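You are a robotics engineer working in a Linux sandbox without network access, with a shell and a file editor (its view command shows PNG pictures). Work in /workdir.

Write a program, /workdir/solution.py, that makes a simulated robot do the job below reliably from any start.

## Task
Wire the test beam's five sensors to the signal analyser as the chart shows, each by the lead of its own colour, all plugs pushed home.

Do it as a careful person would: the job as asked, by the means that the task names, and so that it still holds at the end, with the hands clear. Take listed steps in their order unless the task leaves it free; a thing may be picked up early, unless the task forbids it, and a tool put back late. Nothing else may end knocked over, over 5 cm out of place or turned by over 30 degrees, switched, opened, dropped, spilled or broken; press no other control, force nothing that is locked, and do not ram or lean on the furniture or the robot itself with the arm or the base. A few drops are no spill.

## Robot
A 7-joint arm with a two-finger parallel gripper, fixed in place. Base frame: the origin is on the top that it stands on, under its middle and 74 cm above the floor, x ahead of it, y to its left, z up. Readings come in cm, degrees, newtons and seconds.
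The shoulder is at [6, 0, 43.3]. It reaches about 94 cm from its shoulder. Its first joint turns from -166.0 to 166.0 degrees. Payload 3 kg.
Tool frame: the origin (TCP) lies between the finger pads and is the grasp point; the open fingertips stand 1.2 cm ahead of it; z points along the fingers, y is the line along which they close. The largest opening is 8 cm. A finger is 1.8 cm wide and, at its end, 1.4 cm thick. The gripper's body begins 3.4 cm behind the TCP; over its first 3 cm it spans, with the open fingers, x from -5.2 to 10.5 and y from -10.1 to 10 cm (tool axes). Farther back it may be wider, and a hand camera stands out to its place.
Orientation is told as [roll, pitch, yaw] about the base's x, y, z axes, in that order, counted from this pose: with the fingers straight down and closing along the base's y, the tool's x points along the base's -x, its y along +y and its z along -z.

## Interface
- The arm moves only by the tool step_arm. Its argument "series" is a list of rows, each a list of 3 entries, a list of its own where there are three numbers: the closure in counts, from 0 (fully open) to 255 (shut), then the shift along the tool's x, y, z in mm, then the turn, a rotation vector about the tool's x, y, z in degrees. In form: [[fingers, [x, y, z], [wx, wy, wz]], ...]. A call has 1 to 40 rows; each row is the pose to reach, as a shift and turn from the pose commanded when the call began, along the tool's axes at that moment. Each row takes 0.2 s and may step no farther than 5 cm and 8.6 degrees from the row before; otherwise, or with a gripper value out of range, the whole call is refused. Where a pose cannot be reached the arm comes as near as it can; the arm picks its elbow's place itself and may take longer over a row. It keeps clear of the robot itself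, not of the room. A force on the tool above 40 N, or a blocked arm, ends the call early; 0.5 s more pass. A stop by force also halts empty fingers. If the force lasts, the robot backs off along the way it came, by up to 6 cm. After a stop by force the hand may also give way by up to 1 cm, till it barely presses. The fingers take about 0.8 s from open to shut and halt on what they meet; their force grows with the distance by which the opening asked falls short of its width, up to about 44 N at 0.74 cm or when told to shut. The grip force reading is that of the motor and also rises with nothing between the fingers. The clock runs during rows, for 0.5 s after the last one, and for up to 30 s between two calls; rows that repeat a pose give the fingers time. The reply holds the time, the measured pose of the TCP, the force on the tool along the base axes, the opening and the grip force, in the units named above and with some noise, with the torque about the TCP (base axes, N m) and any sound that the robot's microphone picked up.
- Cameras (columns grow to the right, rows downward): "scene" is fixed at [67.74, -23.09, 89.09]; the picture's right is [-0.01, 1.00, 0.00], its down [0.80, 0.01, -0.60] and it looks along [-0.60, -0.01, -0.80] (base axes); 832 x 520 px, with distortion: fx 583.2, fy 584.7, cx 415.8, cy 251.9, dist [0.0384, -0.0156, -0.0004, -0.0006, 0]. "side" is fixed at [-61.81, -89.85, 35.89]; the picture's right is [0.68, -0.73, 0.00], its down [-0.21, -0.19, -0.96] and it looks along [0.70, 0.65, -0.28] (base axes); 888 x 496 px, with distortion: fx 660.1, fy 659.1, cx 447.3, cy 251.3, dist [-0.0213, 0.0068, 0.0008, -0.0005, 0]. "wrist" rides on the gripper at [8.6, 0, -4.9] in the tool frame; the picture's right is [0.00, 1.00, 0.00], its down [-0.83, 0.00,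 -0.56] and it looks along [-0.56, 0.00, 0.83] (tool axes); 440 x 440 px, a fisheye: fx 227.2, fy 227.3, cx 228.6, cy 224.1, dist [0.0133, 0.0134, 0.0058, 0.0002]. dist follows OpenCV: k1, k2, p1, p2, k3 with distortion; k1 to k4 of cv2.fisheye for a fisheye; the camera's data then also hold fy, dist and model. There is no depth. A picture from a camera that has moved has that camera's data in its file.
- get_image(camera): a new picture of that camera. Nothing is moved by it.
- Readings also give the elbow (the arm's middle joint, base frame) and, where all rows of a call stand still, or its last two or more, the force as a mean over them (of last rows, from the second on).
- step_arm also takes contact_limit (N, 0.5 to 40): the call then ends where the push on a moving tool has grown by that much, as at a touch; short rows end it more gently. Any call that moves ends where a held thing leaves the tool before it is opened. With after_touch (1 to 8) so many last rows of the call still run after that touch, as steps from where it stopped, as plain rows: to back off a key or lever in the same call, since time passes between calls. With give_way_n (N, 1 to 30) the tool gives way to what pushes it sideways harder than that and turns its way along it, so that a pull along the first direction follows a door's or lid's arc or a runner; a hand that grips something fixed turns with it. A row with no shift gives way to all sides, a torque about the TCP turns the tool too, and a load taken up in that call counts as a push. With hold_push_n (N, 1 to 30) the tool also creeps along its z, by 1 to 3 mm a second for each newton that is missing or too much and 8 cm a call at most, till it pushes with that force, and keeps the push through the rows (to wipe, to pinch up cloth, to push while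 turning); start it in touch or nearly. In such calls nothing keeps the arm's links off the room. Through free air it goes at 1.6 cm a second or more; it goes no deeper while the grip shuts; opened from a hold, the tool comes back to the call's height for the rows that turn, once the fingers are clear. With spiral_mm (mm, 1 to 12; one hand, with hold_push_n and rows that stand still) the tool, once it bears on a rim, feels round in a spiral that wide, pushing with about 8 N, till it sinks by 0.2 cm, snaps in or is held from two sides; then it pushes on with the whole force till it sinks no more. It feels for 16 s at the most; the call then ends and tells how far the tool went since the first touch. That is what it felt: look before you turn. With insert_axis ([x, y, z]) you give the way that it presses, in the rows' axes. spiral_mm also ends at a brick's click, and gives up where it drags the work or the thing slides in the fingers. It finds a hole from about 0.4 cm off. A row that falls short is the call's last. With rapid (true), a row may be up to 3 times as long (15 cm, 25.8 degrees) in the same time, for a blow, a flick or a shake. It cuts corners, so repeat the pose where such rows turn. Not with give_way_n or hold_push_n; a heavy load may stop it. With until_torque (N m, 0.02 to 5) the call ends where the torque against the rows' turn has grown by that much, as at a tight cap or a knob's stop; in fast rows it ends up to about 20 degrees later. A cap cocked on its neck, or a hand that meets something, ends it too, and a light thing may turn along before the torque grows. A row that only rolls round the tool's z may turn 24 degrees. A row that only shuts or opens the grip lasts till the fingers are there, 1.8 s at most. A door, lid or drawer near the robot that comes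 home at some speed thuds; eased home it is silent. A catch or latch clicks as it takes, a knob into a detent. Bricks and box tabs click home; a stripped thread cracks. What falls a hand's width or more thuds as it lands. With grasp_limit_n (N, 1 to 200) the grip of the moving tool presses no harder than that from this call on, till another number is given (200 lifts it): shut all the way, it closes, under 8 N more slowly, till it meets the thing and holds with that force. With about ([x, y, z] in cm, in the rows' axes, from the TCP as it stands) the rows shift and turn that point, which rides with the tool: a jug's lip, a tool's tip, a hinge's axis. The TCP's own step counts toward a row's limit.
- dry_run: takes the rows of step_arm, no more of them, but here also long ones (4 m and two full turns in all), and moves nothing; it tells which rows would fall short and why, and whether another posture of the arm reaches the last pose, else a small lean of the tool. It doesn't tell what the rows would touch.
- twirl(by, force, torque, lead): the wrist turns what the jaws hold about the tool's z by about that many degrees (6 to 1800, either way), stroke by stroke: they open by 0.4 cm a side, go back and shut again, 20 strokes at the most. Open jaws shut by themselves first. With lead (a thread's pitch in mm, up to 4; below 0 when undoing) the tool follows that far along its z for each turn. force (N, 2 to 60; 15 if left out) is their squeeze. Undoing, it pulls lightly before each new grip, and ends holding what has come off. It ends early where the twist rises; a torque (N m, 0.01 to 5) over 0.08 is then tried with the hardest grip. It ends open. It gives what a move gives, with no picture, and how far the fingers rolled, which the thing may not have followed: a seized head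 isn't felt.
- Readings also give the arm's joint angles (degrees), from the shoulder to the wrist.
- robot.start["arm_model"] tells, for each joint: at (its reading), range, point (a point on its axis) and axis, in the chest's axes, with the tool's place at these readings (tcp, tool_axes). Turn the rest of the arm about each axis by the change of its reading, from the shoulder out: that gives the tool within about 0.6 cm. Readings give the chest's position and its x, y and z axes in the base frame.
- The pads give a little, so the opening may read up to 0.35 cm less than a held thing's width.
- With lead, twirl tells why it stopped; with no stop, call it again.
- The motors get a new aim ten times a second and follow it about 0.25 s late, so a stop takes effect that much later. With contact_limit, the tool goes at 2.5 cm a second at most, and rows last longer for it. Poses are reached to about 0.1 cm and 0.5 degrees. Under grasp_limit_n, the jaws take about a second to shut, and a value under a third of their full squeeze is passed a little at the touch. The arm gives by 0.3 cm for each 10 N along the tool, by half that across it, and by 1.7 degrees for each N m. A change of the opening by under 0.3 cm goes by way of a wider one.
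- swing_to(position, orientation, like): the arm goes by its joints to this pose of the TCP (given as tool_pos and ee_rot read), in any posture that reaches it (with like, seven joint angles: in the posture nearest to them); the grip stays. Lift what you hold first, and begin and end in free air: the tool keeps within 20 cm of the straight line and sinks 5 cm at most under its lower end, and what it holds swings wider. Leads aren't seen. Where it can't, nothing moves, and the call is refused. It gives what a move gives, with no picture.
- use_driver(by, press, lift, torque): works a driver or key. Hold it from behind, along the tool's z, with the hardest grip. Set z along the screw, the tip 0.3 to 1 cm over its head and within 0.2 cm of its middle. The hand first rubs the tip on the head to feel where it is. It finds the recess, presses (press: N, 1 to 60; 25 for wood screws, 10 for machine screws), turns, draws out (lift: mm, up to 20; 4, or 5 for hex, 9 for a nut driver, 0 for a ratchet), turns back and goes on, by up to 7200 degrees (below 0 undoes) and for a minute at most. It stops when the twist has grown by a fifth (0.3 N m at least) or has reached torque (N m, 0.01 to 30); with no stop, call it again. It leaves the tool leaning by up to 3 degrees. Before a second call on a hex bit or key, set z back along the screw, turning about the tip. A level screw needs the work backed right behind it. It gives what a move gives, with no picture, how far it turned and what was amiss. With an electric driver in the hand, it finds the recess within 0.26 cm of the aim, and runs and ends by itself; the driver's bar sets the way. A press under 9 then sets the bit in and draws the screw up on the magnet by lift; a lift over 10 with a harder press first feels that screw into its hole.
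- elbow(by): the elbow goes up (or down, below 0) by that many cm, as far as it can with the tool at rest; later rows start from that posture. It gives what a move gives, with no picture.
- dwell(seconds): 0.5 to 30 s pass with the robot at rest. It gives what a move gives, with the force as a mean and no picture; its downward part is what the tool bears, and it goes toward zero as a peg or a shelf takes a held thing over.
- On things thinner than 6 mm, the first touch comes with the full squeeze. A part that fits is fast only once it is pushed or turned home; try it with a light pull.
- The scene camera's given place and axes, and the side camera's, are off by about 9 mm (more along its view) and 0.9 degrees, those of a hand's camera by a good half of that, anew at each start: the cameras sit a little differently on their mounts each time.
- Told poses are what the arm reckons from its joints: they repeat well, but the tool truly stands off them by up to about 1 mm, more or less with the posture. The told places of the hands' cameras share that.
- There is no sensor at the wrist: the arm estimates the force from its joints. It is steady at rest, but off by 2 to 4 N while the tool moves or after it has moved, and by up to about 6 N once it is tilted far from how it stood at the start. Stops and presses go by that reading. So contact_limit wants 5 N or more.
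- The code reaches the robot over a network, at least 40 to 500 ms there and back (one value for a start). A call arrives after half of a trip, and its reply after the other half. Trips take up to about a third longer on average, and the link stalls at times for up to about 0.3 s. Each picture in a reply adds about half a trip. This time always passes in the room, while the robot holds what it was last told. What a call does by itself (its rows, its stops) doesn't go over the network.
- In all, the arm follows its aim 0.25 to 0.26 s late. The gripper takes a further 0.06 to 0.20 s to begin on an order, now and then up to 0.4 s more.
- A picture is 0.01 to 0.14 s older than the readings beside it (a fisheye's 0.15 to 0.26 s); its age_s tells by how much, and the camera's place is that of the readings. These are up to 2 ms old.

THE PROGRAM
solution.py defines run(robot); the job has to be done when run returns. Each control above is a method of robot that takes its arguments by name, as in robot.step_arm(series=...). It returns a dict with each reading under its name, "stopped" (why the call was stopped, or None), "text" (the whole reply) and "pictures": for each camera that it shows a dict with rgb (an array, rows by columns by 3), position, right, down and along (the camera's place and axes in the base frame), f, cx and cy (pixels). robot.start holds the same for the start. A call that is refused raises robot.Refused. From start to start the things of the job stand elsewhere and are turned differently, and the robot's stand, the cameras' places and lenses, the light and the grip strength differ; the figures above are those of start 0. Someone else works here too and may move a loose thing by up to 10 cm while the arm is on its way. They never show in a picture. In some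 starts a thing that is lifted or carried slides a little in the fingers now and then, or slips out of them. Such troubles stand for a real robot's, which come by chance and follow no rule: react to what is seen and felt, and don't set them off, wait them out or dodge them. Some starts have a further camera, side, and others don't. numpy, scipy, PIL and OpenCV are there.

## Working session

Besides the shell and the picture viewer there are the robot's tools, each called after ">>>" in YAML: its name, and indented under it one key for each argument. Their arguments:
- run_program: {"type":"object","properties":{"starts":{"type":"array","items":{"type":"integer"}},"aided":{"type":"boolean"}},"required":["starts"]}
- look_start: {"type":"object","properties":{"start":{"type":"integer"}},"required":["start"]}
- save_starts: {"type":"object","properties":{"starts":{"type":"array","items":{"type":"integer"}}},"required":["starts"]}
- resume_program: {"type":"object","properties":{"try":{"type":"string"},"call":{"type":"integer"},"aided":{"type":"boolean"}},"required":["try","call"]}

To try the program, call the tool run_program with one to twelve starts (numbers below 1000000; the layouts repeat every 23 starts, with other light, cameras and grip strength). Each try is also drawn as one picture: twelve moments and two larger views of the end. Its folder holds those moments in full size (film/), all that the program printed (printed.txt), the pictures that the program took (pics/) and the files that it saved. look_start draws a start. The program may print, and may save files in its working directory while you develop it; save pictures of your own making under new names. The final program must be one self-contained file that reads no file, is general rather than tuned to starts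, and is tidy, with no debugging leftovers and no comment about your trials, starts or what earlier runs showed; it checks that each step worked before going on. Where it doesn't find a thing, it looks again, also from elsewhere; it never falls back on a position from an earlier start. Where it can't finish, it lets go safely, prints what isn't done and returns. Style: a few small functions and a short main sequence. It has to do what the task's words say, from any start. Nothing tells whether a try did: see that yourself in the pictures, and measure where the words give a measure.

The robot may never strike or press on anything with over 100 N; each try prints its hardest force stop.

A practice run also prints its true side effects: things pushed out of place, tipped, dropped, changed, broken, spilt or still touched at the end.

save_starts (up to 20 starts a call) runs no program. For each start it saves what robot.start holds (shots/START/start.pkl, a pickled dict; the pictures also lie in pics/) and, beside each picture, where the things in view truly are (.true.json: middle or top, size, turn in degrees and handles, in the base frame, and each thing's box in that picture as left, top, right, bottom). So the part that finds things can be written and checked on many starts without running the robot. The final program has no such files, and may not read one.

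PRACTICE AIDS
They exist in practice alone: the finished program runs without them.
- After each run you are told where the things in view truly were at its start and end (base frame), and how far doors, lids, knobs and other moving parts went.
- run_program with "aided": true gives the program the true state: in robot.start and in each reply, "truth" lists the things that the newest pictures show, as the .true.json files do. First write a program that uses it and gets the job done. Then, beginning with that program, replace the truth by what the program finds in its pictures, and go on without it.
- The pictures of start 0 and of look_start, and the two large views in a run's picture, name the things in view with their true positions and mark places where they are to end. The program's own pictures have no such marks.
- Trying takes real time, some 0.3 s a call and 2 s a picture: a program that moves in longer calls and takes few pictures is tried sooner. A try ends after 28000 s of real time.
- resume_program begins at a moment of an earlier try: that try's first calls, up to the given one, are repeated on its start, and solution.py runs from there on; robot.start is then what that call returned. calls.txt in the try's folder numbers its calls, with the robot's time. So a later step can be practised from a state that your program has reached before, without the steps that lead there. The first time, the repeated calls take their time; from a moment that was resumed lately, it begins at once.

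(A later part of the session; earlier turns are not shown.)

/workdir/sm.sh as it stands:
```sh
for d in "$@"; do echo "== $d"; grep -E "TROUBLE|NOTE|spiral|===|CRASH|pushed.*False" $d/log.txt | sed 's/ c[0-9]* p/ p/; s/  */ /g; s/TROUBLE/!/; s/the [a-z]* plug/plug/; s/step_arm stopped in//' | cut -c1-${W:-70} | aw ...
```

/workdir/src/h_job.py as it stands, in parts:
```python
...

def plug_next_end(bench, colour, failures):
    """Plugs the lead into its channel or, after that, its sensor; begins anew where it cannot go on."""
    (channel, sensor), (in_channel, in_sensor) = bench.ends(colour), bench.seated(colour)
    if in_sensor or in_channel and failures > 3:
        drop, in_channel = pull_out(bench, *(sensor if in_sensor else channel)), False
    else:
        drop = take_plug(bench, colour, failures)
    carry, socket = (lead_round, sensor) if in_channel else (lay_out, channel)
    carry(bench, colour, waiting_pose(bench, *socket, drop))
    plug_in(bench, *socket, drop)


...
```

```bash
cd /workdir && cut -c1-220 runs/027_start109/log.txt; for d in runs/027_*; do echo "== $d"; grep -E "TROUBLE|NOTE|spiral|CRASH|stuck|met |OUT|MOVED|short" $d/log.txt | sed 's/  */ /g; s/TROUBLE/!/; s/step_arm stopped in//; s/plug_next_end//' | cut -c1-110; done; grep -h "limit at" runs/027*/moves.txt | cut -c1-150
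```

```text
[22 c14 p4] chart [ 37.25 -17.31  -0.62] [3 1 5 6 6] [-0.41 -0.3  -0.03  0.2   0.22] [-0.44 -0.32 -0.05  0.2   0.22]
[25 c15 p4] short [ 28. -16.  31. 185. -15.   0.] [ 28.02 -17.44  30.88 186.22 -14.5    0.29] [-104.4, -98.9, 69.5, 173.8, 85.1, 104.1, -101.5] s: [-104.4, -98.9, 69.5, 173.8, 85.1, 104.1, -101.5]
elbow: [21.3, 28.8, 41.31]
out of reach, approached as far as the arm can: row 4 (row 4: joint 2, 4 at its end (1 is at the shoulder); short by 1.3 cm and 1.0 degrees)
joints allow a turn about the tool's z of: [220.0, -100.0]
chest position: [0.01, -0.01, 43.3]
chest axes: [[1.0, -0.0002, -0.0002], [0.0002, 1.0, -0.0001], [0.0002, 0.0001, 1.0]]
[25 c15 p4] TROUBLE survey a pose is out of reach
[50 c29 p8] chart [ 37.28 -17.31  -0.5 ] [3 3 5 5 6] [-0.4  -0.3   0.06  0.1   0.28] [-0.42 -0.31  0.03  0.09  0.28]
[53 c30 p8] short [ 28. -16.  31. 185. -15.   0.] [ 28.09 -17.26  30.91 186.   -14.8    0.  ] [-104.0, -98.4, 69.1, 173.9, 84.8, 103.9, -101.0] .0
joint angles: [-104.0, -98.4, 69.1, 173.9, 84.8, 103.9, -101.0]
elbow: [21.1, 28.88, 41.6]
out of reach, approached as far as the arm can: row 4 (row 4: joint 2, 4 at its end (1 is at the shoulder); short by 1.2 cm and 1.0 degrees)
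joints allow a turn about the tool's z of: [220.0, -100.0]
chest position: [0.01, -0.02, 43.3]
chest axes: [[1.0, -0.0002, 0.0], [0.0002, 1.0, 0.0], [0.0, 0.0, 1.0]]
[53 c30 p8] TROUBLE survey a pose is out of reach
[56 c32 p9] end [ 14.05 -40.99  29.91 180.23  19.9   -0.19] [([6.6, -37.8, 0.3], None, 0.7), ([4.7, -24.9, 0.7], 90, None), ([8.6, -24.9, 0.7], 90, None)]
[56 c32 p9] real 79.98
== runs/027_start101
== runs/027_start103
[97 c41 p9] NOTE  row 2: it sank and bears again, or is held from two sides; the commanded pose is now the mea
[97 c41 p9] spiral [ 0.02 0.08 -1.1 ] True
[588 c238 p40] !  the blue plug was hemmed in
[654 c265 p44] NOTE  row 2: it sank and bears again, or is held from two sides; the commanded pose is now the 
[654 c265 p44] spiral [ 0.09 0.05 -1.03] True
== runs/027_start104
[126 c54 p12] !  the green plug is not held well
[413 c171 p31] !  the yellow plug is not held well
[526 c219 p38] !  the white plug was hemmed in
[707 c292 p49] !  the blue plug was hemmed in
== runs/027_start107
== runs/027_start109
[25 c15 p4] short [ 28. -16. 31. 185. -15. 0.] [ 28.02 -17.44 30.88 186.22 -14.5 0.29] [-104.4, -98.9, 69.5, 1
out of reach, approached as far as the arm can: row 4 (row 4: joint 2, 4 at its end (1 is at the shoulder); sh
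[25 c15 p4] ! survey a pose is out of reach
[53 c30 p8] short [ 28. -16. 31. 185. -15. 0.] [ 28.09 -17.26 30.91 186. -14.8 0. ] [-104.0, -98.4, 69.1, 173.
out of reach, approached as far as the arm can: row 4 (row 4: joint 2, 4 at its end (1 is at the shoulder); sh
[53 c30 p8] ! survey a pose is out of reach
== runs/027_start110
[94 c41 p9] NOTE  row 2: it sank and bears again, or is held from two sides; the commanded pose is now the mea
[94 c41 p9] spiral [-0.06 0.1 -0.99] True
[428 c183 p32] !  the white plug is not held well
== runs/027_start111
[291 c115 p21] NOTE  row 2: it sank and bears again, or is held from two sides; the commanded pose is now the 
[291 c115 p21] spiral [ 0.77 0.06 -0.88] False
[291 c115 p21] stuck (0, 0, 1.2, 0)
[316 c125 p23] NOTE  row 2: it sank and bears again, or is held from two sides; the commanded pose is now the 
[316 c125 p23] spiral [ 0.82 -0.2 -0.88] False
[316 c125 p23] stuck (3.2, 0, 1, 20)
[343 c135 p25] NOTE  row 2: it sank and bears again, or is held from two sides; the commanded pose is now the 
[343 c135 p25] spiral [-0.43 0.12 -0.91] True
[683 c262 p45] NOTE  row 2: it sank and bears again, or is held from two sides; the commanded pose is now the 
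[683 c262 p45] spiral [-0.07 0.08 -1.05] True
[747 c288 p49] stuck (3.2, 0, 1, 20)
== runs/027_start112
== runs/027_start113
[352 c142 p25] NOTE  row 2: it sank and bears again, or is held from two sides; the commanded pose is now the 
[352 c142 p25] spiral [-0.14 -0.05 -1. ] True
[459 c187 p32] !  the white plug was hemmed in
== runs/027_start115
[260 c109 p20] !  the red plug is not held well
[483 c202 p35] !  the white plug was hemmed in
[621 c255 p43] stuck (4.6, -2, 1, 25)
== runs/027_start117
[172 c68 p13] NOTE  row 2: it sank and bears again, or is held from two sides; the commanded pose is now the m
[172 c68 p13] spiral [ 0.74 0.05 -0.92] False
[172 c68 p13] stuck (0, 0, 1.2, 0)
[199 c78 p15] NOTE  row 2: it sank and bears again, or is held from two sides; the commanded pose is now the m
[199 c78 p15] spiral [ 0.04 0.41 -0.84] False
[199 c78 p15] stuck (3.2, 0, 1, 20)
[210 c85 p17] met [-2.07 -0. -1.11] 
[217 c87 p17] stuck (-2, 0, 1, 0)
[234 c95 p19] stuck (2.2, 0, 1, 0)
[251 c103 p21] stuck (0, 2, 1, 0)
[268 c111 p23] stuck (-2.2, 0, 1, 0)
[284 c119 p25] stuck (0, -2, 1, 0)
[291 c124 p27] !  a plug did not go into its socket
[680 c274 p50] !  the white plug was hemmed in
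== runs/027_start122
[398 c158 p29] NOTE  row 2: it sank and bears again, or is held from two sides; the commanded pose is now the 
[398 c158 p29] spiral [-0.37 -0.37 -1.12] False
[398 c158 p29] stuck (0, 0, 1.2, 0)
[412 c166 p31] stuck (3.2, 0, 1, 20)
[426 c174 p33] stuck (-2, 0, 1, 0)
[442 c182 p35] stuck (2.2, 0, 1, 0)
[459 c190 p37] stuck (0, 2, 1, 0)
[477 c198 p39] stuck (-2.2, 0, 1, 0)
[495 c206 p41] stuck (0, -2, 1, 0)
[501 c211 p43] !  a plug did not go into its socket
[553 c233 p46] !  the yellow plug is not held well
[591 c250 p49] !  the yellow plug is not where it was
[624 c266 p52] !  the yellow plug is not held well
[660 c278 p53] NOTE step_arm None ['heard: pop']
[769 c316 p58] NOTE  row 2: it sank and bears again, or is held from two sides; the commanded pose is now the 
[769 c316 p58] spiral [-0.31 -0.33 -1.19] False
[769 c316 p58] stuck (0, 0, 1.2, 0)
[784 c324 p60] stuck (3.2, 0, 1, 20)
[799 c332 p62] stuck (-2, 0, 1, 0)
[817 c340 p64] stuck (2.2, 0, 1, 0)
[835 c348 p66] stuck (0, 2, 1, 0)
[853 c356 p68] stuck (-2.2, 0, 1, 0)
[871 c364 p70] stuck (0, -2, 1, 0)
[878 c369 p72] !  a plug did not go into its socket
[920 c387 p75] !  the yellow plug is not held well
[988 c416 p79] stuck (0, 0, 1.2, 0)
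[1002 c424 p81] stuck (3.2, 0, 1, 20)
[1030 c435 p83] NOTE step_arm None ['heard: pop']
[1041 c442 p86] OUT 5 1
[1056 c452 p89] !  no loose yellow plug was found
[1089 c467 p92] !  the white plug was hemmed in
[1150 c492 p96] CRASH Traceback (most recent call last):
291 step_arm {'contact_limit': 12} 705.9 [3.77, -56.09, 1.32] [-0.1, -0.1, -90.1] [1.6, -0.5, -0.2] 0.0 [-114, 54, 17, 112, -43, 21, 27] stopped in ro
```

```bash
cd /workdir; ls; wc -l src/*.py; cat mk.sh sm.sh ed.py; ls runs | tail -30
```

```text
arm0.py
base.py
d1.py
d10.py
d11.py
d12.py
d13.py
d14.py
d15.py
d16.py
d17.py
d18.py
d19.py
d2.py
d20.py
d3.py
d4.py
d5.py
d6.py
d7.py
d8.py
d9.py
dev.py
ds.pkl
ds.py
e1.py
ed.py
ev.pkl
ev.py
exp
exp.sh
hand.py
held.pkl
k1.py
k10.py
k11.py
k2.py
k3.py
k4.py
k5.py
k6.py
k7.py
k8.py
k9.py
land.py
land2.py
lay.pkl
lay.py
m1.py
m2.py
m3.py
mk.sh
mont.py
mv.py
pics
res.py
rod
runs
shots
sm.sh
solution.py
src
src_014
src_016
src_021
src_025
src_026
src_direct
src_old
start0
t1.py
t2.py
t3.py
v
v1.py
v10.py
v11.py
v12.py
v13.py
v2.py
v3.py
v4.py
v5.py
v6.py
v7.py
v8.py
v9.py
  133 src/a_geo.py
  106 src/b_sock.py
  114 src/c_plug.py
   85 src/d_chart.py
  104 src/e_arm.py
   50 src/f_room.py
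  132 src/g_bench.py
  472 src/h_job.py
   39 src/z_dev.py
 1235 total
cat src/[a-z]_*.py > solution.py && python -c "import ast;ast.parse(open('solution.py').read())" && wc -l solution.py
for d in "$@"; do echo "== $d"; grep -E "TROUBLE|NOTE|spiral|===|CRASH|pushed.*False" $d/log.txt | sed 's/ c[0-9]* p/ p/; s/  */ /g; s/TROUBLE/!/; s/the [a-z]* plug/plug/; s/step_arm stopped in//' | cut -c1-${W:-70} | awk '{printf "%s | ", $0} END{print ""}' | cut -c1-${N:-2500}; done
def sub(f,a,b):
    f='/workdir/src/'+f; t=open(f).read(); assert t.count(a)==1,(f,a,t.count(a)); open(f,'w').write(t.replace(a,b))
def between(f,a,b,new):
    f='/workdir/src/'+f; t=open(f).read(); i=t.index(a); j=t.index(b,i); open(f,'w').write(t[:i]+new+t[j:])
025_start51
025_start55
025_start57
025_start61
025_start63
025_start67
026_start47
026_start49
026_start50
026_start52
026_start54
026_start56
026_start57
026_start59
026_start60
026_start61
026_start62
026_start68
027_start101
027_start103
027_start104
027_start107
027_start109
027_start110
027_start111
027_start112
027_start113
027_start115
027_start117
027_start122
```

```bash
cd /workdir; cat src/a_geo.py src/e_arm.py src/z_dev.py
```

```text
"""Wires the test beam's five sensors to the signal analyser as the chart shows.

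Lengths are in cm and in the base frame unless a comment says otherwise; angles are in degrees.
"""
import re
from contextlib import suppress
from itertools import combinations, product

import cv2
import numpy as np
from scipy.ndimage import maximum_filter
from scipy.optimize import least_squares, linear_sum_assignment
from scipy.spatial.transform import Rotation

UP = np.array([0., 0., 1.])
FINGERS_DOWN = np.diag([-1., 1., -1.])


class Trouble(Exception):
    """A step did not work."""


# ---------------------------------------------------------------- geometry

def unit(v):
    v = np.asarray(v, float)
    return v / np.linalg.norm(v, axis=-1, keepdims=True)


def turn(vector):
    """The rotation matrix of a rotation vector."""
    return cv2.Rodrigues(np.radians(np.asarray(vector, float)))[0]


def turn_between(a, b):
    """The rotation vector, in the axes a, that leads to the axes b."""
    return Rotation.from_matrix(a.T @ b).as_rotvec(degrees=True)


def heading(azimuth, elevation=0.):
    a, e = np.radians([azimuth, elevation])
    return np.array([np.cos(a) * np.cos(e), np.sin(a) * np.cos(e), np.sin(e)])


def azimuth_of(v):
    return np.degrees(np.arctan2(v[1], v[0]))


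def wrap(angle, middle=0.):
    return (angle - middle + 180) % 360 - 180 + middle


def hand_pose(place, azimuth, tilt, roll=0.):
    """The hand's camera side faces the azimuth and is raised by the tilt; it rolls about that heading."""
    return np.r_[place, azimuth, tilt, roll].astype(float)


def hand_axes(pose):
    azimuth, tilt, roll = pose[3:]
    x, z = heading(azimuth, tilt), heading(azimuth, tilt - 90)
    return turn(heading(azimuth) * roll) @ np.column_stack([x, np.cross(z, x), z])


def shifted(pose, by):
    return pose + np.r_[by, 0, 0, 0]


def grid(*ranges):
    return np.stack(np.meshgrid(*ranges, indexing='ij'), -1)


# ---------------------------------------------------------------- pictures

class View:
    """A picture of the hand camera; `mount` is the shared correction of that camera's seat."""

    def __init__(self, picture, mount):
        self.rgb = np.asarray(picture['rgb'], np.float32)
        self.mount = mount
        self.focal = np.array([picture['f'], picture['fy']])
        self.middle = np.array([picture['cx'], picture['cy']])
        self.lens = np.r_[picture['dist'][3::-1], 1.]
        self.told_place = np.array(picture['position'], float)
        self.told_axes = np.column_stack([picture['right'], picture['down'], picture['along']])

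    @property
    def place(self):
        return self.told_place + self.told_axes @ self.mount[:3]

    def pixels(self, points):
        local = (points - self.place) @ self.told_axes @ turn(self.mount[3:])
        radius = np.hypot(local[..., 0], local[..., 1]) + 1e-9
        angle = np.arctan2(radius, local[..., 2])
        scale = angle * np.polyval(self.lens, angle ** 2) / radius
        return local[..., :2] * scale[..., None] * self.focal + self.middle

    def sample(self, points, image=None):
        """The picture's values (or those of an image derived from it) at a grid of points."""
        where = self.pixels(points).astype(np.float32)
        return cv2.remap(self.rgb if image is None else image, where, None, cv2.INTER_LINEAR)


def level_grid(middle, half, step):
    """Points of a level rectangle round `middle`."""
    x, y = (np.arange(-h, h + step / 2, step) for h in np.broadcast_to(half, 2))
    return grid(x, y, [0.])[:, :, 0] + middle


def blur(image, sigma):
    return cv2.GaussianBlur(image, (0, 0), sigma)


def correlate(image, kernel):
    return cv2.filter2D(image, -1, kernel.astype(np.float32), borderType=cv2.BORDER_REPLICATE)


def peaks(score, spacing, least):
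    found = np.argwhere((score == maximum_filter(score, spacing)) & (score > least))
    return [tuple(index) for index in found]


def climb(score, start, span, rounds):
    """A narrowing grid search for the best pose; `score` rates an array of poses."""
    best, offsets = np.asarray(start, float), grid(*[np.linspace(-1, 1, 5)] * len(start)).reshape(-1, len(start))
    for level in range(rounds):
        poses = best + offsets * span * .5 ** level
        scores = score(poses)
        best = poses[scores.argmax()]
    return best, scores.max()


def ramp(value, zero, one):
    return np.clip((value - zero) / (one - zero), 0, 1)


# ---------------------------------------------------------------- the arm

HOME = hand_pose([14, -41, 22], 180, 20)
# The joints at home, with the elbow on the side from which the wrist can follow all the ways below
HOME_JOINTS = [-119, 8, 44, 147, -40, 40, -42]


def unwound(pose, last_joint=-70):
    """The pose with its azimuth counted through the range of the last joint."""
    return np.r_[pose[:3], wrap(pose[3], azimuth_of(pose) + 180 - last_joint), pose[4:]]


def winding(pose):
    """The hand's azimuth, counted from the way the arm points."""
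    return unwound(pose)[3] - azimuth_of(pose)


class Arm:
    def __init__(self, robot):
        self.robot, self.reply, self.closure = robot, robot.start, 0
        self.mount = np.zeros(6)
        self.sounds = set()

    def call(self, control, **arguments):
        self.reply = control(**arguments)
        self.sounds.update(re.findall(r'\b(?:snap|pop)\b', self.reply['text']))

    def heard(self, sound):
        """Whether there was this sound since it was last asked for."""
        heard = sound in self.sounds
        self.sounds.discard(sound)
        return heard

    @property
    def place(self):
        return np.array(self.reply['tool_pos'], float)

    @property
    def axes(self):
        return Rotation.from_euler('xyz', self.reply['ee_rot'], degrees=True).as_matrix() @ FINGERS_DOWN

    @property
    def pose(self):
        x, y, z = self.axes.T
        tilt = np.degrees(np.arctan2(x[2], -z[2]))
        return hand_pose(self.place, azimuth_of(y) + 90, tilt, -np.degrees(np.arcsin(y[2])))

    @property
    def width(self):
        return self.reply['width']

    def way(self, poses, step, ease):
        """Poses a step apart at most on straight ways through the given ones, smoothed over `ease` of them."""
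        stages = [unwound(self.pose, self.reply['joint angles'][6])] * ease
        for pose in map(unwound, poses):
            change = pose - stages[-1]
            count = int(np.ceil(max(np.linalg.norm(change[:3]) / step, np.linalg.norm(change[3:]) / 7.5, .1)))
            stages.extend(np.linspace(stages[-1], pose, count + 1)[1:])
        stages += stages[-1:] * (ease + 1)
        return [np.mean(stages[last - ease:last], 0) for last in range(ease + 1, len(stages) + 1)]

    def glide(self, *poses, step=3.5, ease=1, **limits):
        """Goes through the poses, `step` a row; tells whether it got to the last."""
        stages = self.way(poses, step, ease)
        for part in np.array_split(stages, (len(stages) + 39) // 40):
            rows = [[self.closure, (10 * (stage[:3] - self.place) @ self.axes).tolist(),
                     turn_between(self.axes, hand_axes(stage)).tolist()] for stage in part]
            self.call(self.robot.step_arm, series=rows, **limits)
            if self.reply['stopped'] or np.linalg.norm(self.place - part[-1][:3]) > 1.4:
                return False
        return np.linalg.norm(self.place - poses[-1][:3]) < .6

    def move(self, *poses, **pace):
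        if not self.glide(*poses, **pace):
            log('short', poses[-1], self.pose, self.reply['joint angles'], self.reply['text'][-400:])
            raise Trouble(self.reply['stopped'] or 'a pose is out of reach')

    def go_home(self):
        """Brings the hand over the open table, and the arm into its usual posture."""
        if not self.glide(HOME, ease=2) or np.abs(np.subtract(self.reply['joint angles'], HOME_JOINTS)).max() > 15:
            angles = Rotation.from_matrix(hand_axes(HOME) @ FINGERS_DOWN).as_euler('xyz', degrees=True)
            self.call(self.robot.swing_to, position=HOME[:3].tolist(), orientation=angles.tolist(), like=HOME_JOINTS)

    def raise_elbow(self):
        """With the elbow at its highest, the wrist stays clear of the shoulder."""
        with suppress(self.robot.Refused):
            self.call(self.robot.elbow, by=15)

    def stand(self, rows, **limits):
        self.call(self.robot.step_arm, series=[[self.closure, [0, 0, 0], [0, 0, 0]]] * rows, **limits)

    def aim_fingers(self, width):
        """The fingers go to this opening during the next move."""
        self.closure = int(np.clip(round(255 * (1 - width / 8)), 0, 255))

    def set_fingers(self, width):
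        self.aim_fingers(width)
        self.stand(3)

    def look(self):
        self.call(self.robot.dwell, seconds=.5)
        return View(self.robot.get_image(camera='wrist')['pictures']['wrist'], self.mount)


import pickle, time, traceback
np.set_printoptions(suppress=True, linewidth=250, precision=2, legacy='1.25')
_f = open('log.txt', 'w'); _T = time.time(); _S = {'t': 0, 'pics': [], 'n': 0, 'tag': 'white 0'}
def log(*a):
    a = [round(float(x), 2) if isinstance(x, (float, np.floating)) else x for x in a]
    print(f"[{_S['t']:.0f} c{_S['n']} p{len(_S['pics'])}]", *a, file=_f, flush=True)
    if a[0] == '===': _S['tag'] = f'{a[1]} {a[2]}'
class _Robot:
    def __init__(s, r): s.r = r; s.start = r.start; s.Refused = r.Refused; s.last = r.start; s.calls = open('moves.txt', 'w')
    def __getattr__(s, name):
        def call(**kw):
            _S['n'] += 1
            if _S['t'] > LIMIT: raise SystemError('time limit')
            r = getattr(s.r, name)(**kw)
            _S['t'] = r.get('t', _S['t'])
            if name == 'get_image':
                p = dict(r['pictures'][kw['camera']]); p.update(cam=kw['camera'], truth=r.get('truth'), tag=f"{len(_S['pics'])} {_S['tag']}", width=s.last['width'], tool=(s.last['tool_pos'], s.last['ee_rot']), t=_S['t'])
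                _S['pics'].append(p)
            else:
                s.last = r
                extra = [l for l in r['text'].split('\n') if 'heard' in l]
                print(_S['n'], name, {k: v for k, v in kw.items() if k not in ('series', 'like', 'orientation', 'position')} or '', r['t'], r['tool_pos'], r['ee_rot'], r['force'], r['width'], [round(q) for q in r['joint angles']], r['stopped'] or '', extra or '', file=s.calls, flush=True)
                if r['stopped'] and 'contact_limit' not in kw or extra and 'snap' not in extra[0]: log('NOTE', name, r['stopped'], extra)
            return r
        return call
def snap(bench, tag):
    keep = _S['tag']; _S['tag'] = keep + ' ' + tag
    r = bench.arm.robot.get_image(camera='scene') if tag in SNAPS else None
    _S['tag'] = keep
    if r and r.get('truth'): log(tag, bench.arm.pose, [(t['centre'], t.get('tilt'), t.get('top_z')) for t in r['truth'] if t['name'].startswith(keep.split()[0])])
SNAPS = ('after', 'end'); LIMIT = 1150
_run = run
def run(robot):
    try: _run(_Robot(robot))
    except Exception: log('CRASH', traceback.format_exc())
    finally:
        pickle.dump(_S['pics'], open('log.pkl', 'wb')); log('real', time.time() - _T)
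```

```bash
cd /workdir; cat src/h_job.py
```

```text
# ---------------------------------------------------------------- picking a plug up

TILT = 45
OPENING = 2.1
GRIP_POINT = -.65
SAFE_HEIGHT = 18
# Ways to grip a lying plug, as (yaw, tilt, roll). A slanted grasp is fit for plugging in; the others only move it.
SLANTED = [(yaw, TILT, 0) for yaw in (0, 10, -10, 20, -20)]
UPRIGHT = [(flip + yaw, tilt, roll) for roll, yaw, tilt, flip in
           product((0, 10, -10), (0, 20, -20, 40, -40, 60, -60), (0, 20, -20), (0, 180))]


def opening(yaw):
    return OPENING + 2.6 * abs(np.sin(np.radians(yaw)))


def grasp_pose(plug, yaw=0, tilt=TILT, roll=0):
    """The hand round the body of a plug (x, y, azimuth) that lies on the table, fingertips just over it."""
    pose = hand_pose(np.r_[plug[:2], 0] + GRIP_POINT * heading(plug[2]), plug[2] + yaw, tilt, roll)
    fingertips = np.array(list(product((-1, 1), (-1, 1), [1]))) * [.9, opening(yaw) / 2 + 1.2, 1.2]
    height = .11 - (fingertips @ hand_axes(pose).T)[:, 2].min()
    sideways = (height - PLUG_RADIUS) * np.tan(np.radians(roll)) * heading(pose[3] - 90)
    return shifted(pose, height * UP + sideways - .21 * tilt / TILT * heading(pose[3]))


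def over(grasp):
    return shifted(grasp, 5.5 * UP - 3.5 * grasp[4] / TILT * heading(grasp[3]))


def at_height(pose, height):
    return np.r_[pose[:2], height, pose[3:]]


def grasp_room(grasp, boxes):
    if not 100 < winding(grasp) < 335:
        return -1
    return min(hand_clearance(pose, boxes) for pose in (grasp, shifted(grasp, 2 * UP), over(grasp)))


def finger_room(bench, view, plug, style):
    """The sideways shift of a grasp that keeps the fingertips off other things, and how much is still under them."""
    grasp = grasp_pose(plug, *style)
    ahead, side = heading(grasp[3]), heading(grasp[3] - 90)
    along, across = grid(np.arange(-.8, 1.25, .1), np.arange(-4.5, 4.51, .05)).transpose(2, 0, 1)
    points = np.r_[grasp[:2], .5] + along[..., None] * ahead + across[..., None] * side
    foreign = np.abs((points[..., :2] - plug[:2]) @ heading(plug[2] + 90)[:2]) > PLUG_RADIUS + .25
    clutter = (bench.clutter(view, points) * foreign).mean(0)
    shifts = np.arange(-.3, .31, .05)
    under = np.array([clutter[abs(abs(across[0] - shift) - opening(style[0]) / 2 - .75) < .8].mean()
                      for shift in shifts])
    best = np.argmin(under + .1 * abs(shifts))
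    return shifts[best] * side, under[best]


def twin_on_left(plug, plugs):
    """Held by such a plug, a lead hangs with a twist that can make its other end land on its pin."""
    return any(.5 < (other[:2] - plug[:2]) @ heading(plug[2] + 90)[:2] < 7 for other, _ in plugs)


def fitting_style(plug, styles, boxes, room=.8):
    return next((style for style in styles if grasp_room(grasp_pose(plug, *style), boxes) > room), None)


def grasp_options(bench, view, plugs):
    """(plug, style) for those of the plugs that the hand can get at, the best first."""
    options = []
    for plug, score in plugs:
        style = fitting_style(plug, SLANTED + UPRIGHT, bench.boxes())
        if style:
            cost = (10 * finger_room(bench, view, plug, style)[1] + 30 * max(.76 - score, 0) + 2 * bench.misses(plug)
                    + (abs(style[0]) / 10 if style in SLANTED else 5) + 2.5 * twin_on_left(plug, plugs))
            options.append((cost, plug, style))
    log('options', options)
    return [option[1:] for option in sorted(options, key=lambda option: option[0])]


def come_over(arm, pose):
    arm.move(at_height(pose, max(min(arm.place[2], SAFE_HEIGHT), pose[2])), pose, ease=3)


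def set_down(arm, pose):
    """Lowers the fingertips to the pose unless something is under them; gives how far above it they stopped."""
    arm.move(shifted(pose, 1.8 * UP), ease=3)
    arm.glide(pose, step=.12, contact_limit=7)
    log('down', arm.place[2] - pose[2], arm.reply['stopped'])
    return arm.place[2] - pose[2]


def flatten(bench, plug, style):
    """Presses the cable down just behind a plug, since a stiff lead can prop its plug up on the pin."""
    arm, press = bench.arm, shifted(grasp_pose(plug, *style), .45 * UP - 3.5 * heading(plug[2]))
    if hand_clearance(press, bench.boxes()) > .8:
        arm.aim_fingers(0)
        arm.move(at_height(press, SAFE_HEIGHT), shifted(press, 7 * UP + 2 * heading(plug[2])), ease=3)
        arm.glide(shifted(press, 1.2 * UP), step=.5, contact_limit=9)
        arm.glide(press, step=.15, contact_limit=7)
        log('flattened', arm.place - press[:3])
        arm.move(shifted(arm.pose, 4 * UP))


def rake(bench, view, colour, plug):
    """Pushes the cable of a plug that the fingers cannot get round aside, so that the plug comes to lie freer."""
    arm, boxes, strokes = bench.arm, bench.boxes(), []
    places = PlugFinder(view, colour, bench.table_tint).cable(plug, 16)[3:]
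    for (far, place), side in product(enumerate(places), (90, -90)):
        way = heading(place[2] + side)
        tips, goal = np.r_[place[:2], .3] - 2.1 * way, plug + 5 * way
        under, ahead = level_grid(tips, 1.2, .2), level_grid(np.r_[plug[:2], .5] + 3 * way, 1.8, .2)
        cost = (5 * bench.clutter(view, under).mean() + 6 * bench.clutter(view, ahead).mean() + far / 30
                + (goal[0] < -8) + (distance(np.array([[*goal[:2], 1]]), boxes)[0] < 7))
        for facing in (0, 180, 90, -90):
            start = hand_pose(tips + 1.02 * UP, place[2] + side + facing, 0)
            if min(grasp_room(start, boxes), grasp_room(shifted(start, 7 * way), boxes)) > .8:
                strokes.append((cost, start, 7 * way))
    if strokes:
        cost, start, stroke = min(strokes, key=lambda stroke: stroke[0])
        log('rake', plug, start, stroke, cost)
        arm.aim_fingers(0)
        come_over(arm, over(start))
        set_down(arm, start)
        arm.glide(shifted(arm.pose, stroke), step=.5, contact_limit=12)
        arm.move(over(arm.pose))


def pick_up(bench, colour, plug, style):
    """Takes a close look at the plug and lifts it; gives how far it lies from the TCP, or None if it is hemmed in."""
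    arm, watch = bench.arm, over(grasp_pose(plug, *style))
    arm.aim_fingers(opening(style[0]))
    come_over(arm, watch)
    view = arm.look()
    plug, score = PlugFinder(view, colour, bench.table_tint).near(plug, 1.6)
    style = fitting_style(plug, SLANTED * (style in SLANTED) + [style], bench.boxes(), .4)
    log('close', plug, score, style)
    if score < .55 or not style or abs(wrap(plug[2] + style[0] - watch[3])) > 35:
        raise Trouble(f'the {colour} plug is not where it was')
    shift, under = finger_room(bench, view, plug, style)
    grasp = shifted(grasp_pose(plug, *style), shift)
    log('under', shift, under)
    arm.aim_fingers(opening(style[0]))
    height = set_down(arm, grasp)
    if height > .9:
        arm.move(over(grasp))
        return None
    arm.set_fingers(0)
    log('gripped', height, arm.width)
    bench.held = style, max(height, 0)
    arm.move(over(grasp))
    if style not in SLANTED or height > .4 or not 1.15 < arm.width < 1.4:
        raise Trouble(f'the {colour} plug is not held well')
    return PLUG_RADIUS - grasp[2] - height


def take_plug(bench, colour, failures):
    """Picks a loose plug of the lead up; gives how far it lies from the TCP."""
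    view, plugs = bench.loose_plugs(colour)
    options = grasp_options(bench, view, plugs)
    plug, style = options[0] if options else (plugs[0][0], None)
    bench.missed.append(plug)
    if style and (failures or any(bench.seated(colour))):
        flatten(bench, plug, style)
    drop = pick_up(bench, colour, plug, style) if style else None
    if drop is None:
        rake(bench, view, colour, plug)
        raise Trouble(f'the {colour} plug was hemmed in')
    bench.missed.clear()
    return drop


def free_spot(bench, colour, style=SLANTED[0], ignored=None):
    """A clear place (x, y, azimuth) for a plug whose lead runs from there to its channel with little slack."""
    socket, boxes = bench.analyser.socket(bench.channels[colour]), bench.boxes()

    def cost(spot):
        return (100 * bench.crowding(spot, ignored) + .7 * max(3 - spot[0], 0) + max(-57 - spot[1], 0)
                + abs(spot[2] - 220) / 15 + abs(np.linalg.norm(spot[:2] - socket[:2]) - 32) / 8
                + 10 * (min(grasp_room(grasp_pose(spot, *way), boxes) for way in {SLANTED[0], style}) < 3))

    return min((np.r_[(socket + reach * heading(azimuth))[:2], azimuth]
                for reach, azimuth in product(range(26, 37, 2), range(195, 246, 5))), key=cost)


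def lay_down(bench, colour):
    """Puts the plug that the hand holds on a clear place."""
    arm, (style, height) = bench.arm, bench.held
    spot = free_spot(bench, colour, style)
    grasp = shifted(grasp_pose(spot, *style), height * UP)
    arm.move(at_height(shifted(grasp, -6 * heading(spot[2])), SAFE_HEIGHT), shifted(grasp, 3 * UP), ease=3)
    arm.glide(grasp, step=.2, contact_limit=7)
    arm.set_fingers(arm.width + 1.2)
    arm.move(over(grasp))


# ---------------------------------------------------------------- carrying it

HANGING_HEIGHT = 52
# How a hanging lead is laid down: how far its upper end is past the place for the lower one, its height, the tilt
LANDING = [(-7, 48, -15), (-4, 43, -15), (5, 40, -20), (12, 35, -30)]
# The way round a lead's first plug: the place as counted from its socket, the azimuth, the tilt, the roll
ROUND = [([-11, -22, 16], 240, 25, -15), ([7, -18, 18], 245, 20, -22), ([9, -4, 18], 255, 10, -25),
         ([7, 9, 18], 290, -25, -15)]
# That way goes on till it is this far from the first plug, which draws the slack out
SNUG = 33


def outward_at(place, tilt=TILT - 90):
    """The hand at a place, turned as far outwards as the last joint allows."""
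    return hand_pose(place, min(azimuth_of(place) + 372, 345), tilt)


def lay_out(bench, colour, above):
    """Lifts the lead clear, turns the hand round, and lays the far end on a clear place on the way to a socket."""
    arm, spot = bench.arm, free_spot(bench, colour, ignored=colour)
    log('spot', spot)
    start = unwound(arm.pose)
    middle = np.clip(start[:2] - 14 * heading(start[3])[:2], [-4, -60], [10, -37 - 6 * (start[3] > 200)])
    arm.move(hand_pose([*middle, HANGING_HEIGHT], min(start[3], 200), min(start[4], 20)), step=2.5, ease=6)
    ways = [outward_at(np.r_[spot[:2], height] - past * heading(spot[2]), tilt) for past, height, tilt in LANDING]
    ways = [shifted(pose, 3.5 * heading(pose[3])) for pose in ways]
    arm.move(at_height(ways[0], HANGING_HEIGHT - 2), step=2, ease=6)
    arm.move(*ways[1:], step=1.5, ease=4)
    arm.move(at_height(shifted(above, 4 * heading(spot[2])), 24), above, step=2, ease=4)


def clear_of(boxes, pose):
    """The pose, drawn towards the robot as far as the chart asks for."""
    drawn = (shifted(pose, [-back, 0, 0]) for back in range(9))
    return next((pose for pose in drawn if hand_clearance(pose, boxes) > .5), pose)


def way_round(bench, colour):
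    first = bench.analyser.socket(bench.channels[colour]) * [1, 1, 0]
    return [clear_of(bench.boxes(), hand_pose(first + place, *angles)) for place, *angles in ROUND]


def lead_round(bench, colour, above):
    """Takes the second plug round the first one, so that the slack comes to lie on the side away from the robot."""
    arm, way = bench.arm, way_round(bench, colour)
    far = bench.analyser.socket(bench.channels[colour])[1] + SNUG
    beyond = [hand_pose([above[0] + 5, far, above[2]], 350, TILT - 90)] if far > above[1] + 1 else []
    last = [clear_of(bench.boxes(), pose) for pose in beyond + [shifted(above, [6, 0, 0])]]
    arm.move(at_height(arm.pose, 11), *way[:2], step=2.5, ease=3)
    arm.raise_elbow()
    arm.move(*way[2:], *last, above, step=2.5, ease=3)


def come_back(arm):
    """Brings the hand up and, from the rows of sockets, back over the open table."""
    pose = arm.pose
    if pose[0] > 15 and pose[4] < -30:
        arm.move(at_height(pose, max(pose[2], 26)), outward_at([21, min(pose[1], -24), 27]),
                 outward_at([14, -41, 26]), ease=3)
    elif pose[2] < SAFE_HEIGHT - 2:
        arm.move(at_height(pose, SAFE_HEIGHT))


# ---------------------------------------------------------------- plugging it in

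PIN_AHEAD = 2.3 - GRIP_POINT + .21
PIN_DEPTH = .95
# Ways of the pin's tip to a socket, as (away from the robot, along the row, up, lean); leaning keeps the hand's body off
# the other plugs and the chart. A cable that runs over the socket would be caught under the plug: a shove hooks it behind
# a sensor, a nudge holds it aside, a wipe moves a slack one.
STRAIGHT = [(0, 0, 1.2, 0)]
SHOVE = [(4.6, -2, 1, 25), (4.6, -2, -.9, 25), (2, -2, -.9, 12), (-2.2, -2, -.9, 12), (-2.2, -2, -1.4, 12),
         (-.9, -2, -1.4, 12), (0, -2, -1, 12), (0, -2, .3, 0), (0, 0, .3, 0)]
NUDGES = [[(x, 0, 1, lean), (x, 0, .05, lean), (0, 0, .05, 0)] for x, lean in ((3.2, 20), (-2, 0))]
WIPES = [[(x, y, 1, 0), (x, y, .05, 0), (-x, -y, .05, 0), (0, 0, .05, 0)]
         for x, y in ((2.2, 0), (0, 2), (-2.2, 0), (0, -2))]


def plugging_pose(tip, azimuth, drop, lean=0):
    """The hand with the pin's tip at a place; the plug's axis is `drop` from the TCP."""
    place = tip + PIN_AHEAD * heading(azimuth, 90 + lean) - drop * heading(azimuth, lean)
    return hand_pose(place, azimuth, TILT - 90 + lean)


def waiting_pose(bench, row, index, drop):
    """The hand high over a socket: square to the row, unless the chart or other plugs would be in its way."""
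    boxes = bench.boxes()

    def merit(azimuth):
        pose = shifted(plugging_pose(row.socket(index), azimuth, drop), -PIN_DEPTH * UP)
        return (min(hand_clearance(pose, boxes), .5) - abs(azimuth - square) / 100
                - max(wrap(azimuth - azimuth_of(pose)) - 45, 0) / 10)

    square = row.pose[3] + 90
    azimuth = max(square + np.arange(-35, 36, 5), key=merit)
    log('azimuth', azimuth - square, merit(azimuth))
    return shifted(plugging_pose(row.socket(index), azimuth, drop), 8.5 * UP - 1.5 * heading(azimuth))


def aim(bench, row, index, drop):
    """Looks down at the socket; gives the view and the socket's place."""
    arm = bench.arm
    view = arm.look()
    if row.follow(view):
        arm.move(waiting_pose(bench, row, index, drop), ease=3)
        view = arm.look()
    socket = row.spot(view, index, .6, EMPTY)
    log('socket', row.socket(index), None if socket is None else socket - row.socket(index), arm.width)
    return view, row.socket(index) if socket is None else socket


def protrusion(view, pose, drop):
    """How much farther than planned the held plug sticks out of the fingers, by its edges in the view."""
    along, across, shifts = np.arange(-.2, 4, .03), np.arange(-1, 1.01, .05), np.arange(-.6, .61, .01)
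    axes = np.array([heading(pose[3], pose[4] - TILT), heading(pose[3] + 90), heading(pose[3], pose[4] - TILT + 90)])
    picture = view.sample(pose[:3] + grid(along, across, [drop])[:, :, 0] @ axes)
    steps = np.gradient(blur(np.log(picture + 12), 1), axis=0)

    def edge(at, near, far, steps=steps):
        band = (abs(across) >= near) & (abs(across) <= far)
        return np.interp(at + shifts, along, np.linalg.norm(steps[:, band].mean(1), axis=1) ** .5)

    collar = 3 * edge(.77, 0, .46) + 2 * edge(.77, 0, .46, steps - steps.mean(2, keepdims=True))
    shoulder = edge(2.16, .22, .56) + 2 * edge(2.16, 0, .12) - edge(2.16, .8, 1)
    tip = edge(3.09, 0, .12) - edge(3.09, .35, .6)
    return shifts[np.argmax(collar + shoulder + tip - .6 * shifts ** 2)]


def approach(arm, row, socket, drop, way):
    """Takes the pin along a way to the socket; where it meets something, it comes straight from above instead."""
    azimuth, axes = arm.pose[3], turn((row.pose[3] + 90) * UP)
    poses = [plugging_pose(socket + axes @ place, azimuth, drop, lean) for *place, lean in way]
    above = plugging_pose(socket + 1.2 * UP, azimuth, drop)
    arm.move(at_height(poses[0], above[2] + 1.8), ease=3)
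    if not arm.glide(*poses, step=.4, contact_limit=9):
        log('met', arm.place - above[:3], arm.reply['text'][-300:] if not arm.reply['stopped'] else '')
        arm.glide(at_height(arm.pose, above[2]), above, step=.4, contact_limit=20)


def push_home(arm, touch):
    """Pushes the pin down, and feels round for the hole where it lands on the rim; tells whether it snapped in."""
    arm.heard('snap')
    arm.glide(shifted(touch, -(PIN_DEPTH + 1) * UP), step=.15, contact_limit=17)
    log('pushed', arm.place - touch[:3], arm.reply['force'], 'snap' in arm.sounds)
    if 'snap' not in arm.sounds and abs(arm.place[2] - touch[2] + .15) < .25:
        arm.glide(shifted(arm.pose, .2 * UP), contact_limit=15)
        arm.stand(2, hold_push_n=16, spiral_mm=5, insert_axis=(-UP @ arm.axes).tolist())
        log('spiral', arm.place - touch[:3], 'snap' in arm.sounds)
    return arm.heard('snap')


def beside(seat):
    """The hand drawn back from a plug that stands in its socket."""
    return shifted(seat, 4.5 * UP + 2.8 * heading(seat[3]))


def plug_in(bench, row, index, drop):
    """Pushes the plug that is held over the socket home, and lets go. One that stops short has a cable under it."""
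    arm, (view, socket) = bench.arm, aim(bench, row, index, drop)
    if 'pop' in arm.sounds:
        raise Trouble('a plug came out on the way')
    crossed = {row.count - 1: [SHOVE, SHOVE], row.count - 2: NUDGES[:1]}.get(index, []) if row is bench.beam else []
    for way in crossed + [STRAIGHT] + NUDGES + WIPES:
        if arm.width < 1:
            raise Trouble('a plug slipped out of the fingers')
        target = socket + protrusion(view, arm.pose, drop) * UP
        touch = plugging_pose(target, arm.pose[3], drop)
        approach(arm, row, target, drop, way)
        log('out', target[2] - socket[2])
        if push_home(arm, touch) and (touch[2] - arm.place[2] > PIN_DEPTH - .1 or way is WIPES[-1]):
            row.filled[index] = shifted(arm.pose, -row.socket(index)), drop
            arm.set_fingers(OPENING + .5)
            return arm.move(beside(arm.pose))
        log('stuck', way[0]); arm.look()
        arm.glide(at_height(arm.pose, touch[2] + 3), step=.3)
        view = arm.look()
    raise Trouble('a plug did not go into its socket')


def pull_out(bench, row, index):
    """Takes a seated plug as it was held when it went in; gives how far it lies from the TCP."""
    arm, (offset, drop) = bench.arm, row.filled[index]
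    seat = shifted(offset, row.socket(index))
    arm.aim_fingers(OPENING + .5)
    arm.go_home()
    arm.move(outward_at([14, -41, 26]), outward_at([21, min(seat[1], -24), 27]), at_height(beside(seat), 26),
             beside(seat), ease=3)
    arm.move(seat, step=.4, contact_limit=10)
    arm.set_fingers(0)
    bench.held = SLANTED[0], 0
    arm.glide(shifted(arm.pose, 2.5 * UP), step=.25)
    if arm.heard('pop'):
        del row.filled[index]
    if index in row.filled or arm.width < 1:
        arm.set_fingers(OPENING + .5)
        raise Trouble('a plug could not be taken out again')
    come_back(arm)
    return drop


# ---------------------------------------------------------------- the job

ATTEMPTS = 10


def plug_next_end(bench, colour, failures):
    """Plugs the lead into its channel or, after that, its sensor; begins anew where it cannot go on."""
    (channel, sensor), (in_channel, in_sensor) = bench.ends(colour), bench.seated(colour)
    if in_sensor or in_channel and failures > 3:
        drop, in_channel = pull_out(bench, *(sensor if in_sensor else channel)), False
    else:
        drop = take_plug(bench, colour, failures)
    carry, socket = (lead_round, sensor) if in_channel else (lay_out, channel)
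    carry(bench, colour, waiting_pose(bench, *socket, drop))
    plug_in(bench, *socket, drop)


def free_hand(bench, colour):
    """Lays down whatever the hand still holds, and brings it back over the table."""
    arm = bench.arm
    if arm.closure == 255 and arm.width > .2:
        if bench.seated(colour)[0] and arm.place[0] > 15 and arm.place[2] > 5:
            arm.move(at_height(arm.pose, 19), *way_round(bench, colour)[::-1], step=2.5, ease=3)
        come_back(arm)
        lay_down(bench, colour)
    come_back(arm)


def let_go(bench):
    """Lets go of whatever is in the hand, as low down as it gets."""
    arm = bench.arm
    if arm.closure == 255 and arm.width > .2:
        arm.glide(at_height(arm.pose, 1.5), step=.5, contact_limit=7)
    arm.set_fingers(OPENING + .5)
    arm.glide(at_height(arm.pose, max(arm.place[2], 24)), step=1, contact_limit=20)


def withdraw(bench):
    bench.arm.move(at_height(HOME, 30), ease=2)


def attempt(bench, step, *arguments):
    """Tells whether the step worked."""
    try:
        step(bench, *arguments)
    except (Trouble, bench.arm.robot.Refused) as trouble:
        log('TROUBLE', step.__name__, trouble)
        return False
    return True


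def unwired(bench):
    """The leads that are not in at both ends, from the first channel on, since each is led round the ones before it."""
    return [colour for colour in sorted(bench.channels, key=bench.channels.get) if not all(bench.seated(colour))]


def wire(bench):
    left, failures = dict.fromkeys(bench.channels, ATTEMPTS), dict.fromkeys(bench.channels, 0)
    while colour := next((colour for colour in unwired(bench) if left[colour]), None):
        left[colour] -= 1
        log('===', colour, failures[colour])
        failures[colour] = 0 if attempt(bench, plug_next_end, colour, failures[colour]) else failures[colour] + 1
        if not attempt(bench, free_hand, colour):
            attempt(bench, let_go)
        snap(bench, 'after')
        if bench.arm.heard('pop') or not unwired(bench):
            attempt(bench, Bench.inspect)


def run(robot):
    bench = Bench(Arm(robot))
    if attempt(bench, Bench.survey) or attempt(bench, Bench.survey):
        wire(bench)
        print(f'Not wired: {", ".join(unwired(bench))}.' if unwired(bench) else 'All five sensors are wired.')
    else:
        print('Nothing is wired: the sockets or the chart could not be made out.')
    attempt(bench, withdraw)
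    snap(bench, 'end')
```

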